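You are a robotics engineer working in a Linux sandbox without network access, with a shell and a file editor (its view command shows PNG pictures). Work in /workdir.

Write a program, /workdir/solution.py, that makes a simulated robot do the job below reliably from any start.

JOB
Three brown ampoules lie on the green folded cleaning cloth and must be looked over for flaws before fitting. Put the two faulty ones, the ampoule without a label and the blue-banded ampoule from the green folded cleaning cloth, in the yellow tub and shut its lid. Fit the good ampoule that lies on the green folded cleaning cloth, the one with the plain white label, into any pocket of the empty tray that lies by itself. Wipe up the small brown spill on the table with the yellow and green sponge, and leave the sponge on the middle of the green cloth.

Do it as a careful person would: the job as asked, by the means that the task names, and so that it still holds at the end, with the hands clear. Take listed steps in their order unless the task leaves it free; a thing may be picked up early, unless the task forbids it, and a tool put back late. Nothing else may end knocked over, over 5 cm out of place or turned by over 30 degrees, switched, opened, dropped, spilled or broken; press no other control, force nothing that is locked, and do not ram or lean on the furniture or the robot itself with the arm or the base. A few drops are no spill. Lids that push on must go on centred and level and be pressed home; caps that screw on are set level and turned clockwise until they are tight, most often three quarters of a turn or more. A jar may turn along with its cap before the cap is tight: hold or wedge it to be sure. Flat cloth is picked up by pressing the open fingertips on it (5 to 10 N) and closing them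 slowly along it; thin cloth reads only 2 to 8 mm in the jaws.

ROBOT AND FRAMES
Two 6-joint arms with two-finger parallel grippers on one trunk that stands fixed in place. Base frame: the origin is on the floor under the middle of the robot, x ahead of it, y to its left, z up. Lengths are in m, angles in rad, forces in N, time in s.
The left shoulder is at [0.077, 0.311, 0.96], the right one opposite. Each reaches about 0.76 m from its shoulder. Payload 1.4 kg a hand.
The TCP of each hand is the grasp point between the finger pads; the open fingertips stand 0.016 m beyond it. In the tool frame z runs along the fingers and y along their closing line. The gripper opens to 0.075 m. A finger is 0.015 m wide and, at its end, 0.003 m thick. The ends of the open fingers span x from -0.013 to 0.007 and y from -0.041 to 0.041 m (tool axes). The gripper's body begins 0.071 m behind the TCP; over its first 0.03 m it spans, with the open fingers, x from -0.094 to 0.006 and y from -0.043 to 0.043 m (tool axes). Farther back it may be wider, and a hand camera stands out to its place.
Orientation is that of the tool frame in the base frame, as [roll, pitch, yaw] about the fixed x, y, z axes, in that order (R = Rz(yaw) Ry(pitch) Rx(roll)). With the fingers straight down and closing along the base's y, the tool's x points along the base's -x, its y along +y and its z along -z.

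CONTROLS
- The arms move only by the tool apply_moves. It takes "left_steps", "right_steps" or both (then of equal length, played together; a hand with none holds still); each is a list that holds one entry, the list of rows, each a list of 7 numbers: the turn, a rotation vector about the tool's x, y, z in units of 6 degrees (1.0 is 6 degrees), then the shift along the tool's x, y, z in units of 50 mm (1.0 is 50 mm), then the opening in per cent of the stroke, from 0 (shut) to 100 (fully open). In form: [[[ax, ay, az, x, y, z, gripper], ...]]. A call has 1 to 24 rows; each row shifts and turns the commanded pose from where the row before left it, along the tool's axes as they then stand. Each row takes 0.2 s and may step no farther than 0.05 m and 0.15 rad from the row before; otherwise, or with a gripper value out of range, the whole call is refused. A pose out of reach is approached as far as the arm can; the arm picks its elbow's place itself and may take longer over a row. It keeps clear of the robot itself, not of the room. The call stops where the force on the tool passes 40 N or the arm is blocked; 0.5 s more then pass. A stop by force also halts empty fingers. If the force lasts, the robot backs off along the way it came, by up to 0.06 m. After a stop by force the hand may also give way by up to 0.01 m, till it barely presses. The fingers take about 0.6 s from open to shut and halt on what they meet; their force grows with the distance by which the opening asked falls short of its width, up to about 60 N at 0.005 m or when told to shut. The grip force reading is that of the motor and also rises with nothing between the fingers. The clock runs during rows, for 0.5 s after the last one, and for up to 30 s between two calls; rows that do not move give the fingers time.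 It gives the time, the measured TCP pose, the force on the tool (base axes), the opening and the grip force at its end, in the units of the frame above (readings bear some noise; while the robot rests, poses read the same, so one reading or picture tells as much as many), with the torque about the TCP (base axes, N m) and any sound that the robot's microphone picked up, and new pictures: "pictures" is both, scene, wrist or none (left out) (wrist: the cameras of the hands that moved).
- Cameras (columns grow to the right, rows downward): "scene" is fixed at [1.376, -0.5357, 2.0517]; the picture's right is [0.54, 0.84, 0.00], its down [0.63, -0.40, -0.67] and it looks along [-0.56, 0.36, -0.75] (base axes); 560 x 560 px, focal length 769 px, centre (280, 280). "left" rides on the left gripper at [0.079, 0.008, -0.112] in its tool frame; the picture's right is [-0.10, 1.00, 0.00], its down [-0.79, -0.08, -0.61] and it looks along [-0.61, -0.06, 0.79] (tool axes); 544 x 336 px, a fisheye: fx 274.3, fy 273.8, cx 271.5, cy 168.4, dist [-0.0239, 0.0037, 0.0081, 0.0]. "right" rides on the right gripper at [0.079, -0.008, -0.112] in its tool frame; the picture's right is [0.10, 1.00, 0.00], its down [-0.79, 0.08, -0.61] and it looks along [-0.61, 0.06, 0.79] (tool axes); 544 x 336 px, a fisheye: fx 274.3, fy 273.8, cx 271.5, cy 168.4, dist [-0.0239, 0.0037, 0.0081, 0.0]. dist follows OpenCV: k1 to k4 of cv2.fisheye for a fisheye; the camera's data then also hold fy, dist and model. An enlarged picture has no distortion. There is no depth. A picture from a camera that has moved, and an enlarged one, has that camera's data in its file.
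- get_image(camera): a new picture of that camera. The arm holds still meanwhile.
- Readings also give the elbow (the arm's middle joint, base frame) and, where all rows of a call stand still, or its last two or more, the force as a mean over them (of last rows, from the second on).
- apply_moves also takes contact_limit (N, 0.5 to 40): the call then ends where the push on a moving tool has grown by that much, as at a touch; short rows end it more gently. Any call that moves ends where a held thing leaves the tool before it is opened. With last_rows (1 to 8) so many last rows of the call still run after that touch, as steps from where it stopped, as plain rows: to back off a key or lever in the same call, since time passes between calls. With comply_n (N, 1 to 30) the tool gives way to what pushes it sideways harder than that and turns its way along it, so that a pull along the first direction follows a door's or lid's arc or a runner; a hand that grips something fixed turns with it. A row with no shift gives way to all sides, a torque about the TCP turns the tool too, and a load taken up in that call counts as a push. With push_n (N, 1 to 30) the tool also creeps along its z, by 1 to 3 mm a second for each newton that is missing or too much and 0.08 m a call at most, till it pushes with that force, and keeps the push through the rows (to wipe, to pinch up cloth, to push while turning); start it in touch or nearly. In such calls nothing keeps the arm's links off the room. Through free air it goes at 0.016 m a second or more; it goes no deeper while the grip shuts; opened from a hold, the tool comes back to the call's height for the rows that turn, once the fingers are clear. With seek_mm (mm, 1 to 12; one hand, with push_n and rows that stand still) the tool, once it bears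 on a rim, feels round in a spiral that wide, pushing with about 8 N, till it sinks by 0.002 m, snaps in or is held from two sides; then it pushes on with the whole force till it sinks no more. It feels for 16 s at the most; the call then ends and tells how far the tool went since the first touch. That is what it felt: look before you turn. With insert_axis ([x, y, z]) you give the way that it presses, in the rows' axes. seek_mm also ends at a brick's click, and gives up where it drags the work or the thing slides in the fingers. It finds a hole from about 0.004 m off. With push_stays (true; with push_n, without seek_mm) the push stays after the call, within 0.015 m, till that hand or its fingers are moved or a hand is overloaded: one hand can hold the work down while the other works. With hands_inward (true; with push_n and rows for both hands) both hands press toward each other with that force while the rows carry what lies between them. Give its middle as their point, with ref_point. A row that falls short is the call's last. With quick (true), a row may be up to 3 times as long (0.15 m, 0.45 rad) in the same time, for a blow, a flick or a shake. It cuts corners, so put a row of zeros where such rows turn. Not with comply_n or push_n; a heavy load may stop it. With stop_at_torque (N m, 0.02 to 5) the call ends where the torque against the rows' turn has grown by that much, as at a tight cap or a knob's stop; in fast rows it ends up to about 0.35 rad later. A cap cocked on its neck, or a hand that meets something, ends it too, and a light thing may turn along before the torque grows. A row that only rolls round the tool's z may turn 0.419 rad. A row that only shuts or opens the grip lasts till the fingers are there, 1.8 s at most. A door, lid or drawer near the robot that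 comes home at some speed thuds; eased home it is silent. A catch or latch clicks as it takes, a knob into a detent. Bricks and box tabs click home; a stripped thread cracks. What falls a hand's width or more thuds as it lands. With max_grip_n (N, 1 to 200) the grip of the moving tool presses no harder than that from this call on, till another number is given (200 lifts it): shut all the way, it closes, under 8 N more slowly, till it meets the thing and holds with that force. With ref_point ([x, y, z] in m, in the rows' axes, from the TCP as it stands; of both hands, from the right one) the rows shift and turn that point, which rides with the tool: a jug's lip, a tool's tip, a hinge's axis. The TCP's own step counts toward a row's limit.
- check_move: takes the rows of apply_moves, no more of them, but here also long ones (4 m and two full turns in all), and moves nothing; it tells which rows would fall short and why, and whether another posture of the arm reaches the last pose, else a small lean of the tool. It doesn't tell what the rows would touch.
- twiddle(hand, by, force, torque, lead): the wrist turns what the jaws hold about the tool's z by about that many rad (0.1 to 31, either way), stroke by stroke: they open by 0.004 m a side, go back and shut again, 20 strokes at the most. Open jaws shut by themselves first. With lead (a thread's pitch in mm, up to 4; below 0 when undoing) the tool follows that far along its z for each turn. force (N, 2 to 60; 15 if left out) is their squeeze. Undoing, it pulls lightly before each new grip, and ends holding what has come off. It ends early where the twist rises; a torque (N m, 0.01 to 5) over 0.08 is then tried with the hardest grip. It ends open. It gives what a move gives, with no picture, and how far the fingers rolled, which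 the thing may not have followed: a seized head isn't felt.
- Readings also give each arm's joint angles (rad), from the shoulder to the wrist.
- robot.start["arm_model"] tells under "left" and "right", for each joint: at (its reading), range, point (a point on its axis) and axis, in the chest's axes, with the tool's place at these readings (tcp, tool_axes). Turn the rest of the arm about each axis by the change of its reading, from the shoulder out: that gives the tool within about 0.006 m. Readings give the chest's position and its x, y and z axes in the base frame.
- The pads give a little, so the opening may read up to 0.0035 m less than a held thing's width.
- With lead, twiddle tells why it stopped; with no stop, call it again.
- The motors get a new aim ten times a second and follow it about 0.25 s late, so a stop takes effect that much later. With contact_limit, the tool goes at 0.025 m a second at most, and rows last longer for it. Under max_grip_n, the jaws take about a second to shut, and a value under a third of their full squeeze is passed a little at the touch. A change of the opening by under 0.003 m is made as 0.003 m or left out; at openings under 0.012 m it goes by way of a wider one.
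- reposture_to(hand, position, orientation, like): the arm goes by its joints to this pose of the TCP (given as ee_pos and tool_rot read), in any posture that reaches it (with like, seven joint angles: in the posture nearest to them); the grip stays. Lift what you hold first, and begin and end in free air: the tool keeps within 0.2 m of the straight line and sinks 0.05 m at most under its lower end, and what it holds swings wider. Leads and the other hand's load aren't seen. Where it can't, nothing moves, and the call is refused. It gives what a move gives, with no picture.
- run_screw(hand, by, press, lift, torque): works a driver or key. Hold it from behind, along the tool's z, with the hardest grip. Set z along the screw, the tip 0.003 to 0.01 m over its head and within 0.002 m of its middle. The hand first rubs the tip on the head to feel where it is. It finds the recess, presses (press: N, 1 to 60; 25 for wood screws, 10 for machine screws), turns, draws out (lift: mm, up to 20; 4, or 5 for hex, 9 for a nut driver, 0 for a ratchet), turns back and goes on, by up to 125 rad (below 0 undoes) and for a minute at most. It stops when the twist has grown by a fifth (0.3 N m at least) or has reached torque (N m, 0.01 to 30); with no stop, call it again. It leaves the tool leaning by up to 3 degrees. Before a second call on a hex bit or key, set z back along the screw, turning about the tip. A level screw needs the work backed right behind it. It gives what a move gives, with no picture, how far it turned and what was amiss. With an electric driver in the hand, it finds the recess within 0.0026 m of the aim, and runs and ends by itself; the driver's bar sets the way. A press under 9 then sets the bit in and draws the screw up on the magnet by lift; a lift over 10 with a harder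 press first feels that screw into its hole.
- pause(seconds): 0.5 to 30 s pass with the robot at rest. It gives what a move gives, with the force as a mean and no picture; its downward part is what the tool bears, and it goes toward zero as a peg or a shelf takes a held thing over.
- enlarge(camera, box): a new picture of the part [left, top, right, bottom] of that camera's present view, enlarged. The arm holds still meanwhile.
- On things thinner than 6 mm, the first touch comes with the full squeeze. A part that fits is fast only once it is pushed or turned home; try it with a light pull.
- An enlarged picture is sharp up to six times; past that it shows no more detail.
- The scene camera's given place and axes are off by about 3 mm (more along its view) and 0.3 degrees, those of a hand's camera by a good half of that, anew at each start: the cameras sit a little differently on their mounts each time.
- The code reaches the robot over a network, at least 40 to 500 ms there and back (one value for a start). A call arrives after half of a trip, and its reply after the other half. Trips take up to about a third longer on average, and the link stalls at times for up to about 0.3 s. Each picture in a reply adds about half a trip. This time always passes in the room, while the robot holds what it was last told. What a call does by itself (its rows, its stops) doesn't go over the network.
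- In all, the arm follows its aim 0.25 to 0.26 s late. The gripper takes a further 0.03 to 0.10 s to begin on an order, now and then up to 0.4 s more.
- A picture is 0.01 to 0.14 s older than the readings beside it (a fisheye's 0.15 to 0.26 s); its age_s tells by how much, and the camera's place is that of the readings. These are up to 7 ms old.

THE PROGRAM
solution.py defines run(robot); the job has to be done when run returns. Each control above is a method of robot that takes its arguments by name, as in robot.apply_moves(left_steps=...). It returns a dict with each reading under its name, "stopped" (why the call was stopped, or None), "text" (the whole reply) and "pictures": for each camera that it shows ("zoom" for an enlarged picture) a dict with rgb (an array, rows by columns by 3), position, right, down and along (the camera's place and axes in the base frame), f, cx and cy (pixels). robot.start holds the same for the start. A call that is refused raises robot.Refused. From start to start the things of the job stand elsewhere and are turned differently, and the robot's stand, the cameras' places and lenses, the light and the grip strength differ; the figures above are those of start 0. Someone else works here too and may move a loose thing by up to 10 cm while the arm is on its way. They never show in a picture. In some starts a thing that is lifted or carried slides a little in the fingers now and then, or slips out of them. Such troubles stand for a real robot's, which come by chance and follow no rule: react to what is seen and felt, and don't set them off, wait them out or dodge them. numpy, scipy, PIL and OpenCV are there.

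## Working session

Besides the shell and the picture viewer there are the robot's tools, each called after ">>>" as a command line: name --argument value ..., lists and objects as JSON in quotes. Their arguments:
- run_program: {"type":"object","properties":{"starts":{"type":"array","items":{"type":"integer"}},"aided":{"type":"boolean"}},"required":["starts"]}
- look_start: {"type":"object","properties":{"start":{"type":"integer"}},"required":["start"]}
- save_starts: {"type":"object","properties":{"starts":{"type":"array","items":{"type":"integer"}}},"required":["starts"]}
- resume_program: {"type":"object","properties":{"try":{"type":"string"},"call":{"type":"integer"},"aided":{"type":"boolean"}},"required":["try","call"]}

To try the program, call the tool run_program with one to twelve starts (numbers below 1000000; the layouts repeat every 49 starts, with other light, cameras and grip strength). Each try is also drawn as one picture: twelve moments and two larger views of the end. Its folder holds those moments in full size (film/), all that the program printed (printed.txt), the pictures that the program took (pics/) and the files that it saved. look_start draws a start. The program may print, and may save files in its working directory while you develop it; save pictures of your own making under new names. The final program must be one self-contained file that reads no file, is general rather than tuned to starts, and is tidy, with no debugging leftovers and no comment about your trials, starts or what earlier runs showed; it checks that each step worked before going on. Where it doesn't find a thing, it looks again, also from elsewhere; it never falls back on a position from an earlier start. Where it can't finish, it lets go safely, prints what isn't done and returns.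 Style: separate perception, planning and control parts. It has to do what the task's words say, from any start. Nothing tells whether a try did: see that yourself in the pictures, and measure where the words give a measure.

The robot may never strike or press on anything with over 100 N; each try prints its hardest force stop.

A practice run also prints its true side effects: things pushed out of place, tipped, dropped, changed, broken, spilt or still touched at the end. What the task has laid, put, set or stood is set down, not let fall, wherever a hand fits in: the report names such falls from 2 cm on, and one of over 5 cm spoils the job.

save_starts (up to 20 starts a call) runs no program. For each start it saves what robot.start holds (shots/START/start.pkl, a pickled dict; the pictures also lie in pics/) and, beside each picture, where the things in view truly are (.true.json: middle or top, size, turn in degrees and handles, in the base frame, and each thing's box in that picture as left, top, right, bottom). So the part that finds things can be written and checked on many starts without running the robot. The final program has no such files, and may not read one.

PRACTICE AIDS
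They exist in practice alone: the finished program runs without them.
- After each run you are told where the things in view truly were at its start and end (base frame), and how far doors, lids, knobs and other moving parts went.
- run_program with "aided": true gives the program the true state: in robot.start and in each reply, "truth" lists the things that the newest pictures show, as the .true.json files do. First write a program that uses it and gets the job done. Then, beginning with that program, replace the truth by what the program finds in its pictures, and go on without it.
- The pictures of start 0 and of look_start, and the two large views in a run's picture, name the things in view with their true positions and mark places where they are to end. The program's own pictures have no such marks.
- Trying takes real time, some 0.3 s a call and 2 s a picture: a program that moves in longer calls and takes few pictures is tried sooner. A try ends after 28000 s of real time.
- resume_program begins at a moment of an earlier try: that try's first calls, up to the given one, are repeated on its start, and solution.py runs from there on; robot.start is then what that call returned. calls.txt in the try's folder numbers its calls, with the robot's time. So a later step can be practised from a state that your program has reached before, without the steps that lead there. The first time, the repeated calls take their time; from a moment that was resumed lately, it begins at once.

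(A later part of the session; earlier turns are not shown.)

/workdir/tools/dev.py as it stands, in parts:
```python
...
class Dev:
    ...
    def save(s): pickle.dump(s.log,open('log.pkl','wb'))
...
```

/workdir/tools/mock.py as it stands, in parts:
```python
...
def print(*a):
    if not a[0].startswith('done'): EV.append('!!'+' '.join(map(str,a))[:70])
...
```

```bash
cd /workdir && ls runs | grep '^045' && ls runs/045_start294038 runs/045_start294038/film && ls runs/045_start294038/pics | tail -20 && wc -l solution.py && md5sum solution.py
```

```text
045_start294024
045_start294026
045_start294027
045_start294031
045_start294032
045_start294033
045_start294034
045_start294035
045_start294038
045_start294042
045_start294044
045_start294047
runs/045_start294038:
calls.txt
film
film.png
pics
printed.txt
solution.py

runs/045_start294038/film:
00_0s.png
01_18s.png
02_38s.png
03_68s.png
04_92s.png
05_117s.png
06_151s.png
07_198s.png
08_246s.png
09_323s.png
10_402s.png
11_470s.png
234_zoom.json
234_zoom.png
235_zoom.json
235_zoom.png
239_left.json
239_left.png
244_right.json
244_right.png
247_right.json
247_right.png
252_right.json
252_right.png
255_right.json
255_right.png
306_zoom.json
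306_zoom.png
307_scene.json
307_scene.png
322_left.json
322_left.png
2026 solution.py
da4cd187ca863266c0e11b192ea5740f  solution.py
```

```bash
cd /workdir && cmp solution.py runs/045_start294038/solution.py && echo same; python3 - <<'E'
from PIL import Image, ImageDraw
import glob,os
ds=sorted(glob.glob('runs/045_start*'))
for k in range(2):
    sub=ds[k*6:(k+1)*6]
    ims=[]
    for d in sub:
        f=sorted(glob.glob(d+'/film/*.png'))
        ims.append((d,Image.open(f[0]).convert('RGB'),Image.open(f[-1]).convert('RGB')))
    print(ims[0][1].size, ims[0][2].size)
for d in ds[:2]:
    print(Image.open(d+'/film.png').size)
E
cat runs/045_start294038/printed.txt
```

```text
same
(640, 400) (640, 400)
(640, 400) (640, 400)
(1280, 1000)
(1280, 1000)
done: find the things
done: put the ampoule without a label in the tub
done: put the blue-banded ampoule in the tub
done: shut the tub's lid
  trouble: the ampoule does not lie flat in its pocket
done: fit the good ampoule into the tray
done: wipe up the spill
done: leave the sponge on the middle of the cloth
done: clear the hands
```

View /workdir/runs/045_start294038/film.png

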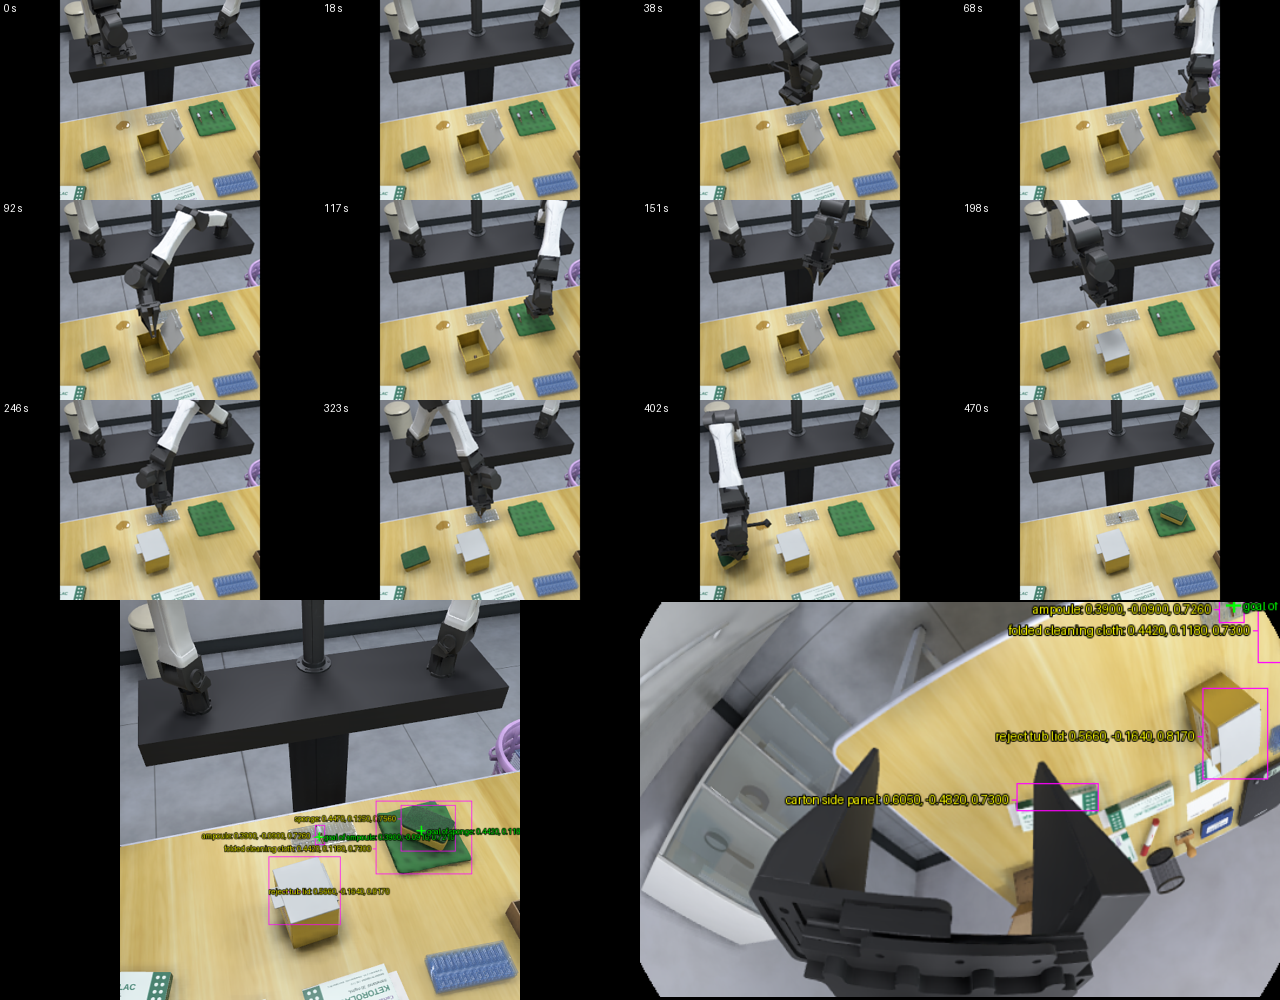

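```bash
cd /workdir && python3 - <<'E'
from PIL import Image, ImageDraw
import glob,os
ds=sorted(glob.glob('runs/045_start*'))
for k in range(3):
    sub=ds[k*4:(k+1)*4]
    W,H=600,390
    out=Image.new('RGB',(W*2,H*4))
    for i,d in enumerate(sub):
        f=sorted(glob.glob(d+'/film/*.png'))
        for j,p in enumerate((f[1],f[-1])):
            im=Image.open(p).convert('RGB').crop((120,140,520,400)).resize((W,H),Image.LANCZOS)
            ImageDraw.Draw(im).text((4,4),d[-6:]+' '+os.path.basename(p),fill=(255,0,0))
            out.paste(im,(j*W,i*H))
    out.save(f'/tmp/final_{k}.png')
E
```

```text
(no output)
```

View /tmp/final_0.png

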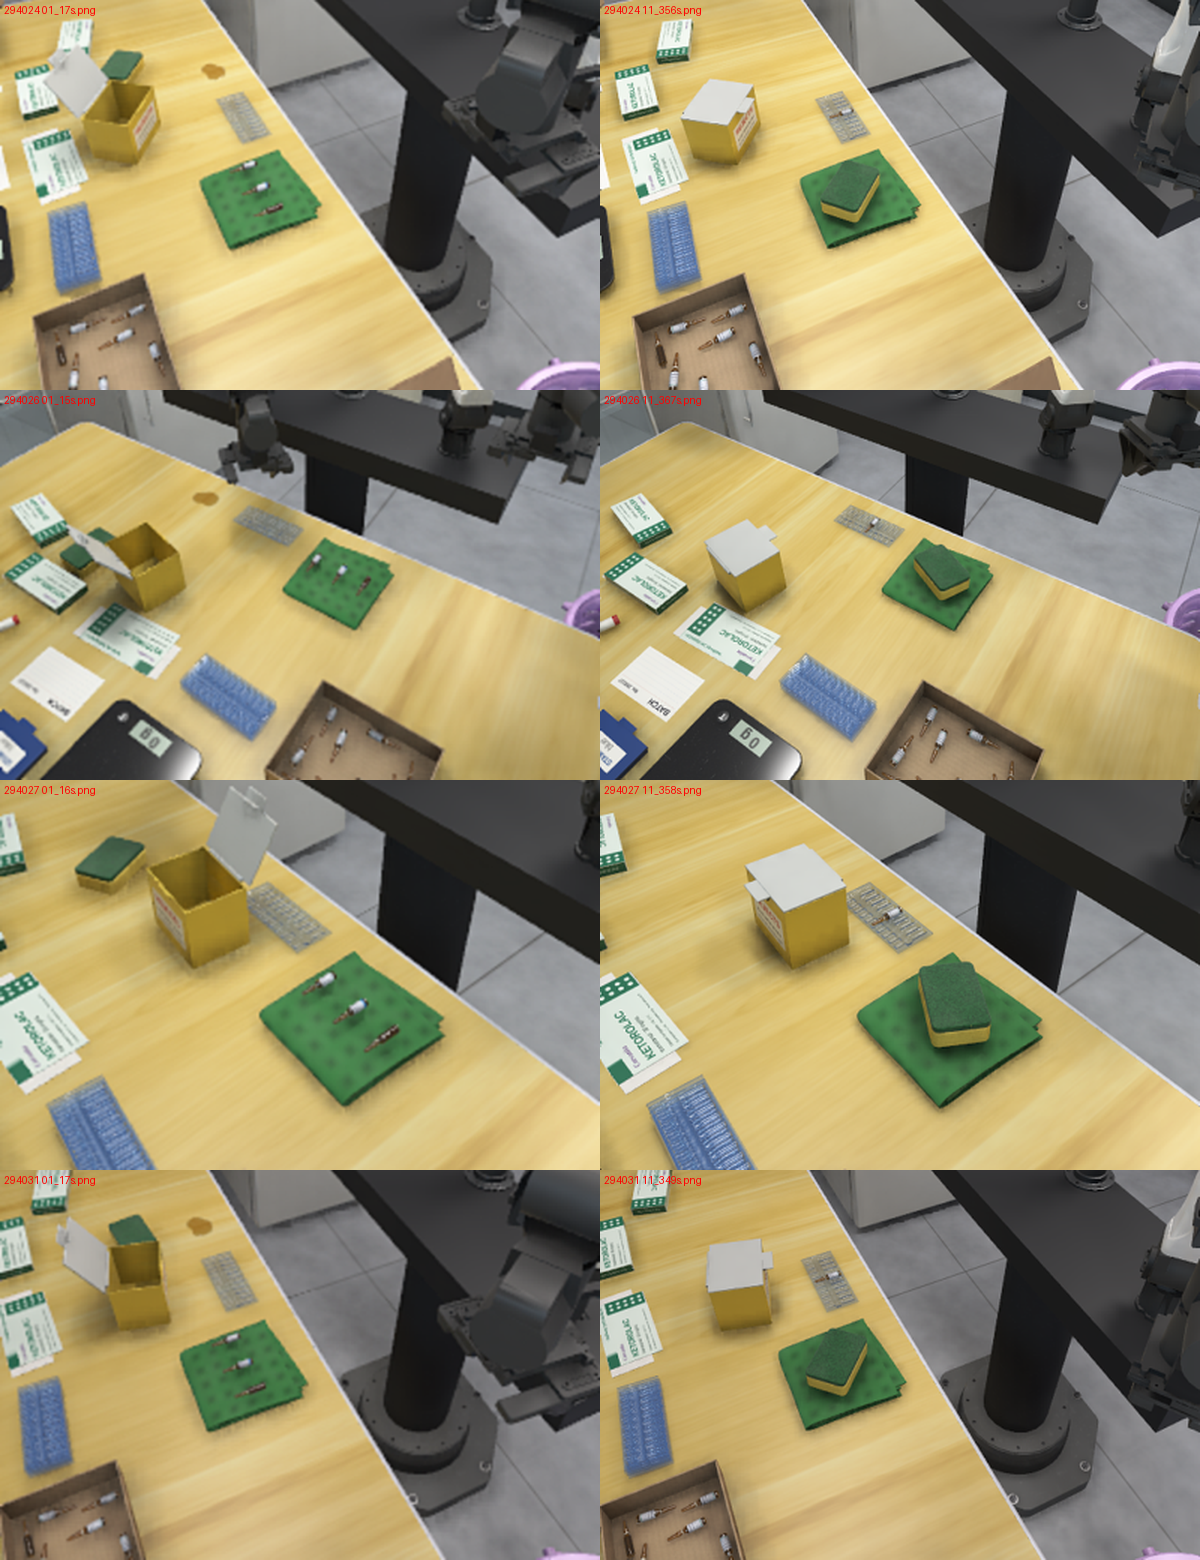

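View /tmp/final_1.png

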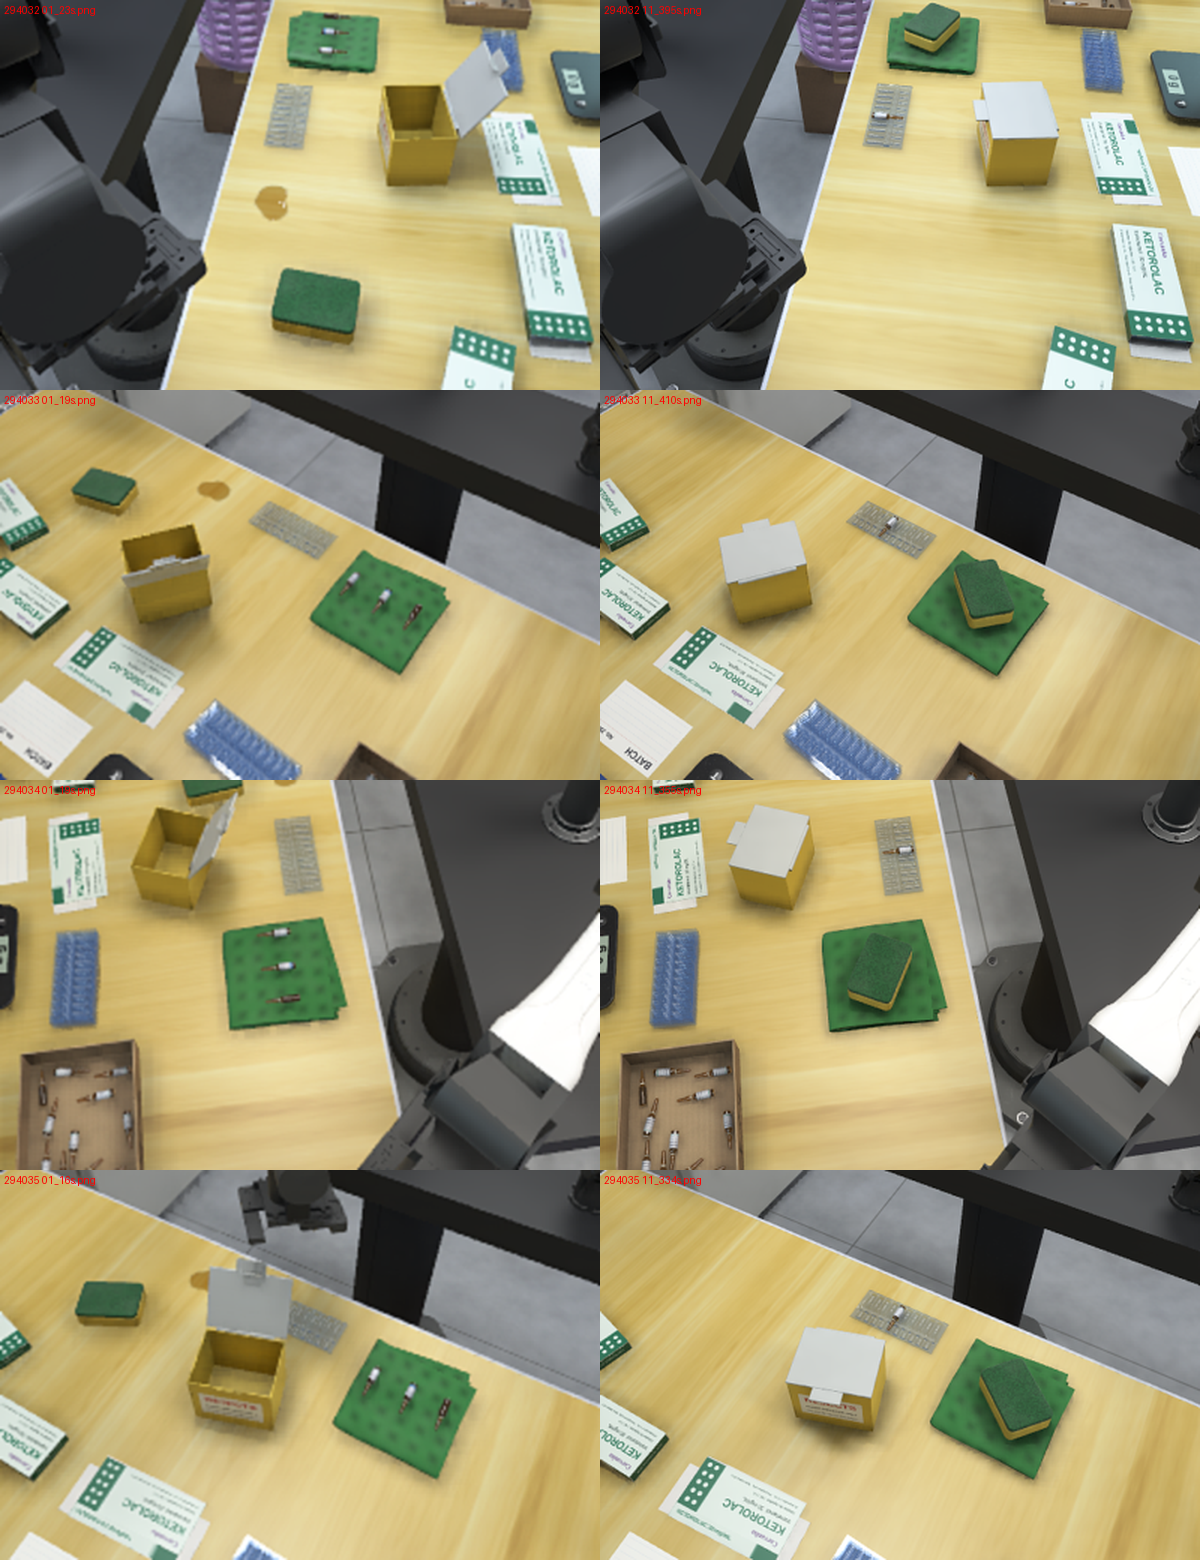

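View /tmp/final_2.png

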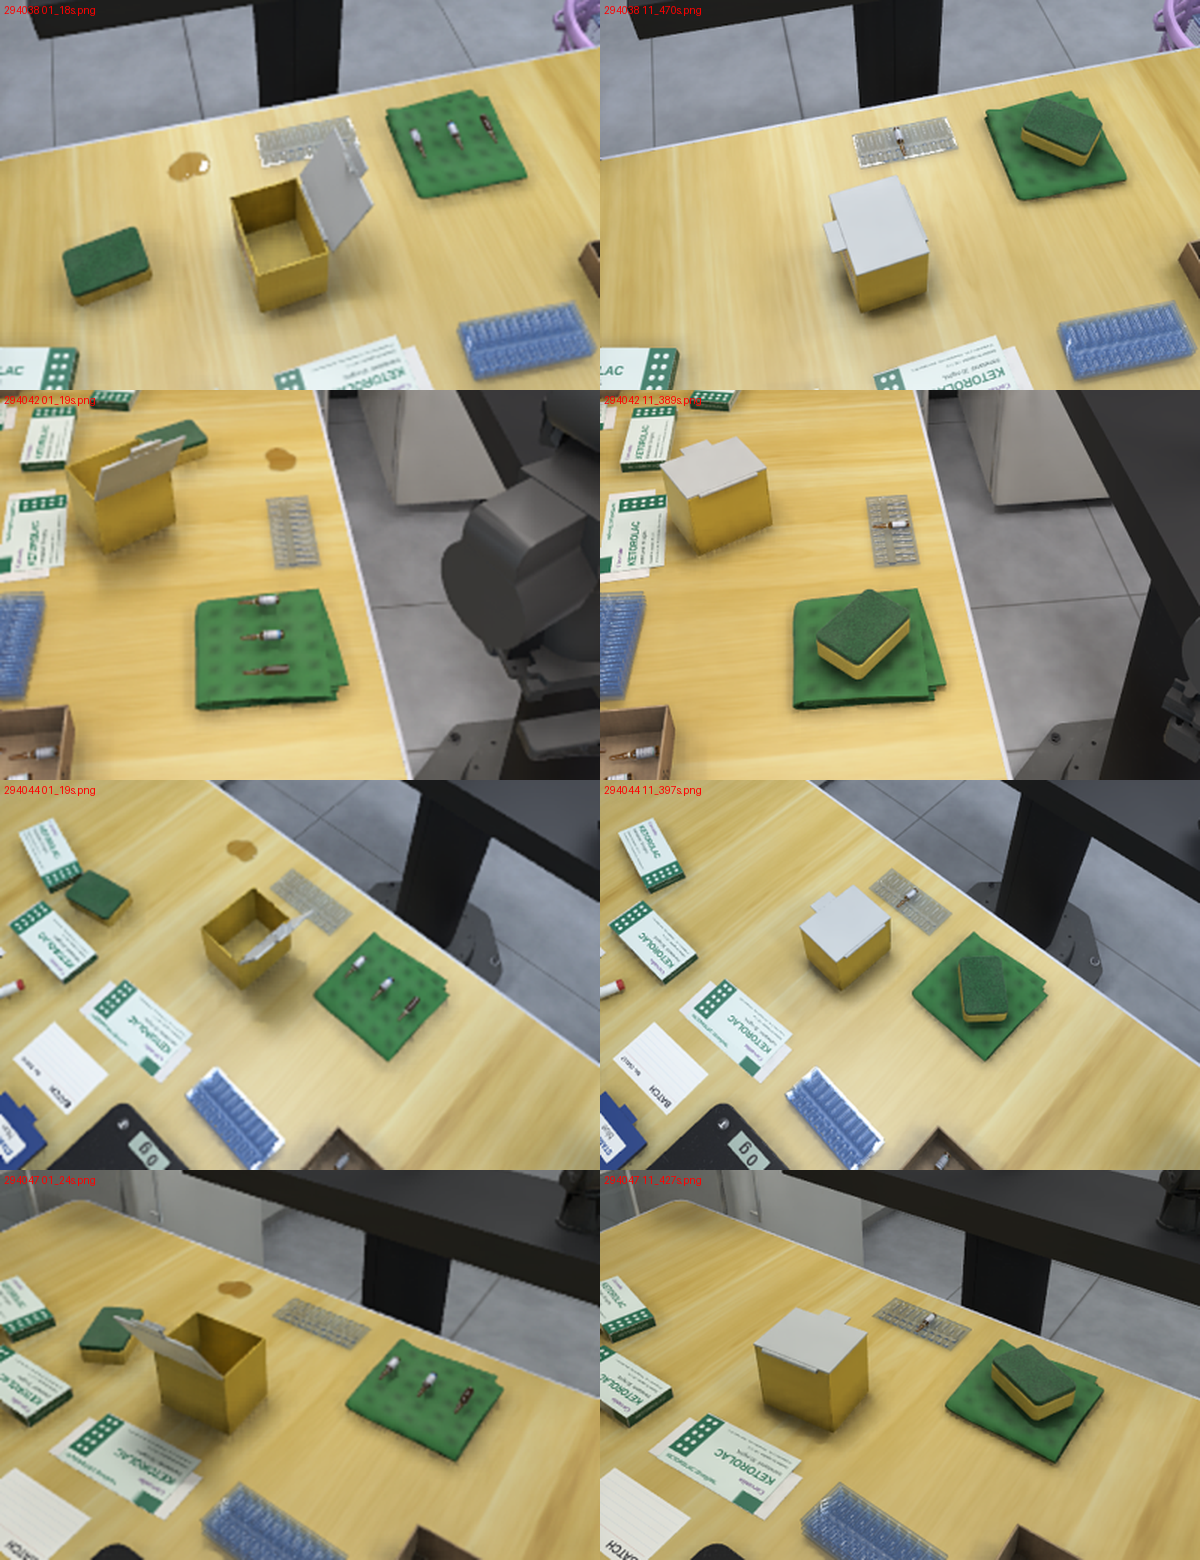

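```bash
cd /workdir && for s in 294027 294034; do echo $s; ls runs/045_start$s/pics | grep png | tr '\n' ' '; echo; done
python3 - <<'E'
from PIL import Image, ImageDraw
import glob,os
out=Image.new('RGB',(640*2,400*4))
r=0
for s in ('294027','294034'):
    f=sorted(glob.glob(f'runs/045_start{s}/film/*.png'))
    for j,p in enumerate((f[0],f[7],f[8],f[-1])):
        im=Image.open(p).convert('RGB')
        ImageDraw.Draw(im).text((4,4),s+' '+os.path.basename(p),fill=(255,0,0))
        out.paste(im,((j%2)*640,(r+j//2)*400))
    r+=2
out.save('/tmp/final_3.png')
E
```

```text
294027
000_left.png 000_right.png 000_scene.png 001_scene.png 005_scene.png 009_right.png 013_right.png 014_zoom.png 017_scene.png 021_left.png 022_zoom.png 028_right.png 029_zoom.png 033_right.png 038_left.png 039_zoom.png 045_zoom.png 061_left.png 072_left.png 073_zoom.png 078_zoom.png 095_left.png 108_right.png 119_right.png 128_right.png 133_left.png 134_zoom.png 137_left.png 142_zoom.png 157_left.png 158_zoom.png 160_zoom.png 165_zoom.png 166_zoom.png 169_zoom.png 170_zoom.png 175_zoom.png 176_zoom.png 179_left.png 184_right.png 187_right.png 191_right.png 195_right.png 240_zoom.png 241_scene.png 255_left.png 
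294034
000_left.png 000_right.png 000_scene.png 001_scene.png 008_right.png 009_zoom.png 012_scene.png 016_left.png 017_zoom.png 022_right.png 023_zoom.png 027_right.png 033_left.png 034_zoom.png 042_zoom.png 057_right.png 067_left.png 069_zoom.png 077_zoom.png 093_right.png 101_right.png 112_right.png 122_right.png 127_left.png 128_zoom.png 132_left.png 136_zoom.png 151_left.png 152_zoom.png 153_zoom.png 158_zoom.png 159_zoom.png 162_zoom.png 163_zoom.png 168_zoom.png 169_zoom.png 172_left.png 177_right.png 180_right.png 184_right.png 188_right.png 240_zoom.png 241_scene.png 258_left.png 
```

View /tmp/final_3.png

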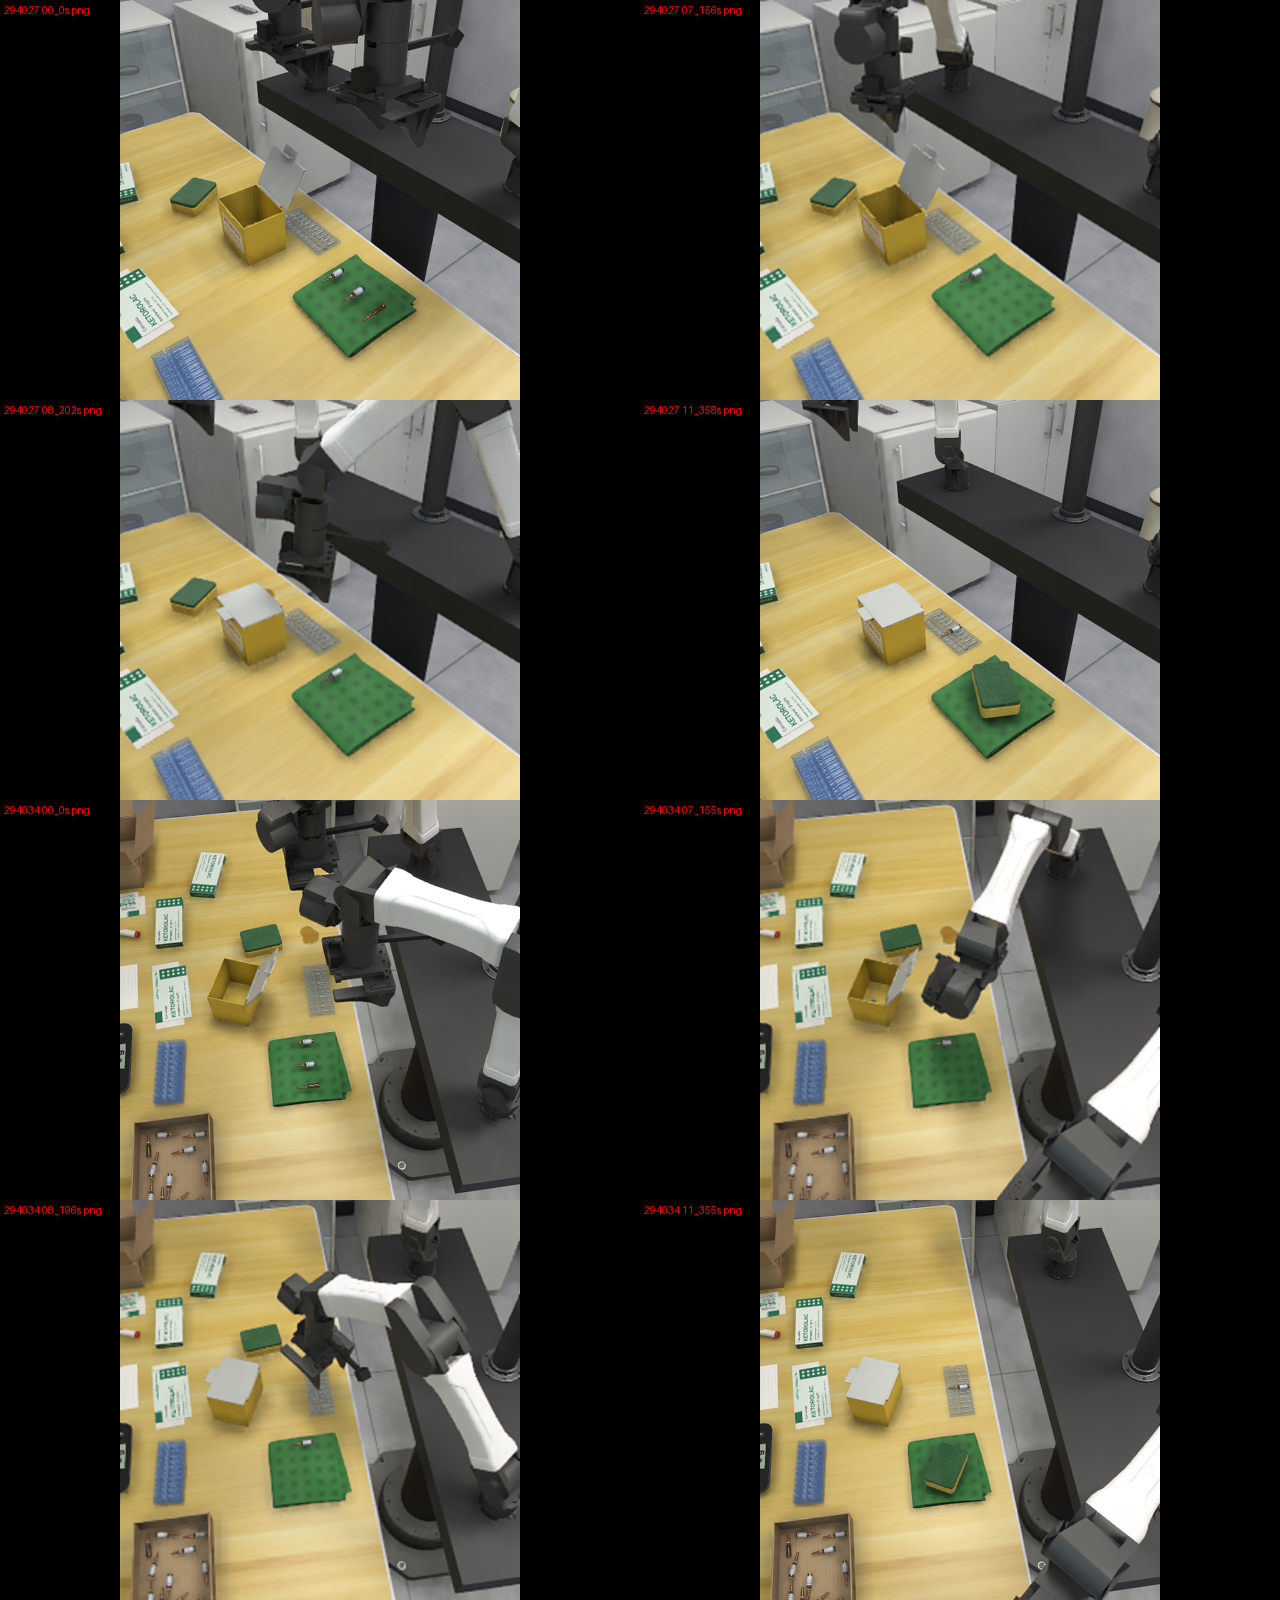

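```bash
cd /workdir && python3 - <<'E'
from PIL import Image, ImageDraw
d='runs/045_start294027/'
out=Image.new('RGB',(1280,1400))
items=[('pics/001_scene.png',(0,0)),('pics/241_scene.png',(640,0)),('pics/184_right.png',(0,570)),('pics/240_zoom.png',(640,570))]
for p,xy in items:
    im=Image.open(d+p).convert('RGB'); print(p,im.size)
    im.thumbnail((630,420 if xy[1] else 560))
    ImageDraw.Draw(im).text((4,4),p,fill=(255,0,0))
    out.paste(im,xy)
f=Image.open(d+'film.png').convert('RGB').crop((0,600,1280,1000))
out.paste(f,(0,1000))
out.save('/tmp/final_4.png')
E
```

```text
pics/001_scene.png (560, 560)
pics/241_scene.png (560, 560)
pics/184_right.png (544, 336)
pics/240_zoom.png (544, 544)
```

View /tmp/final_4.png

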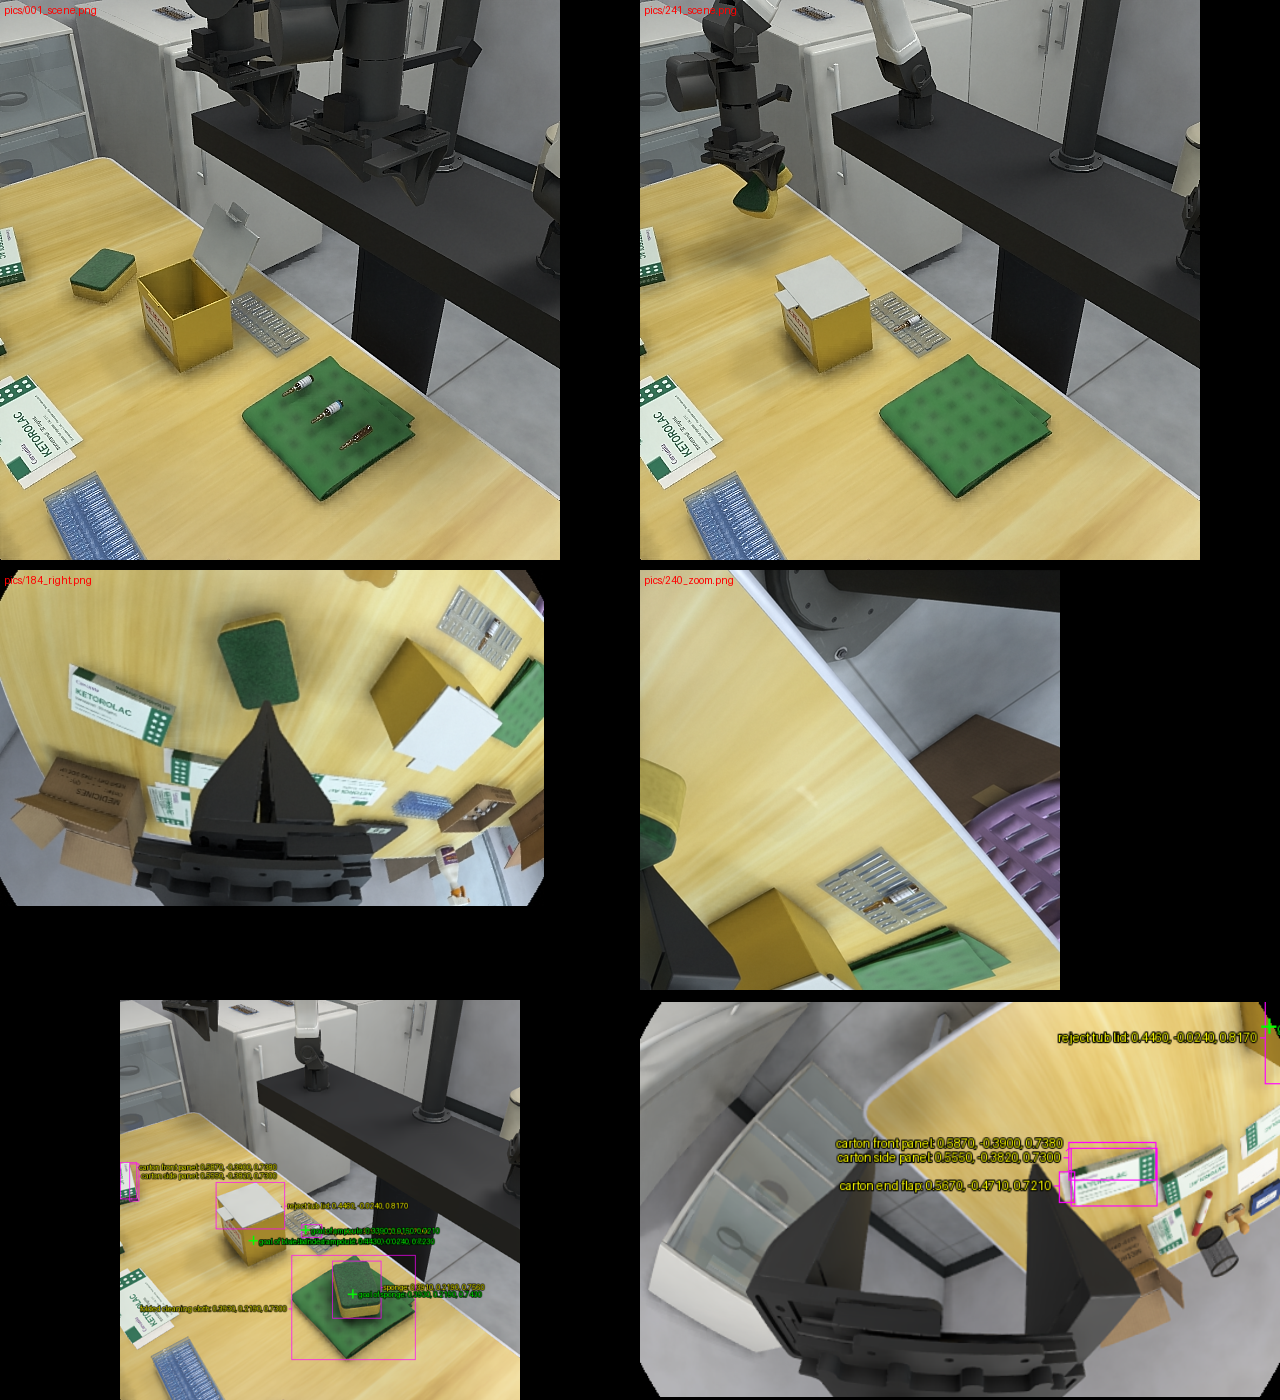

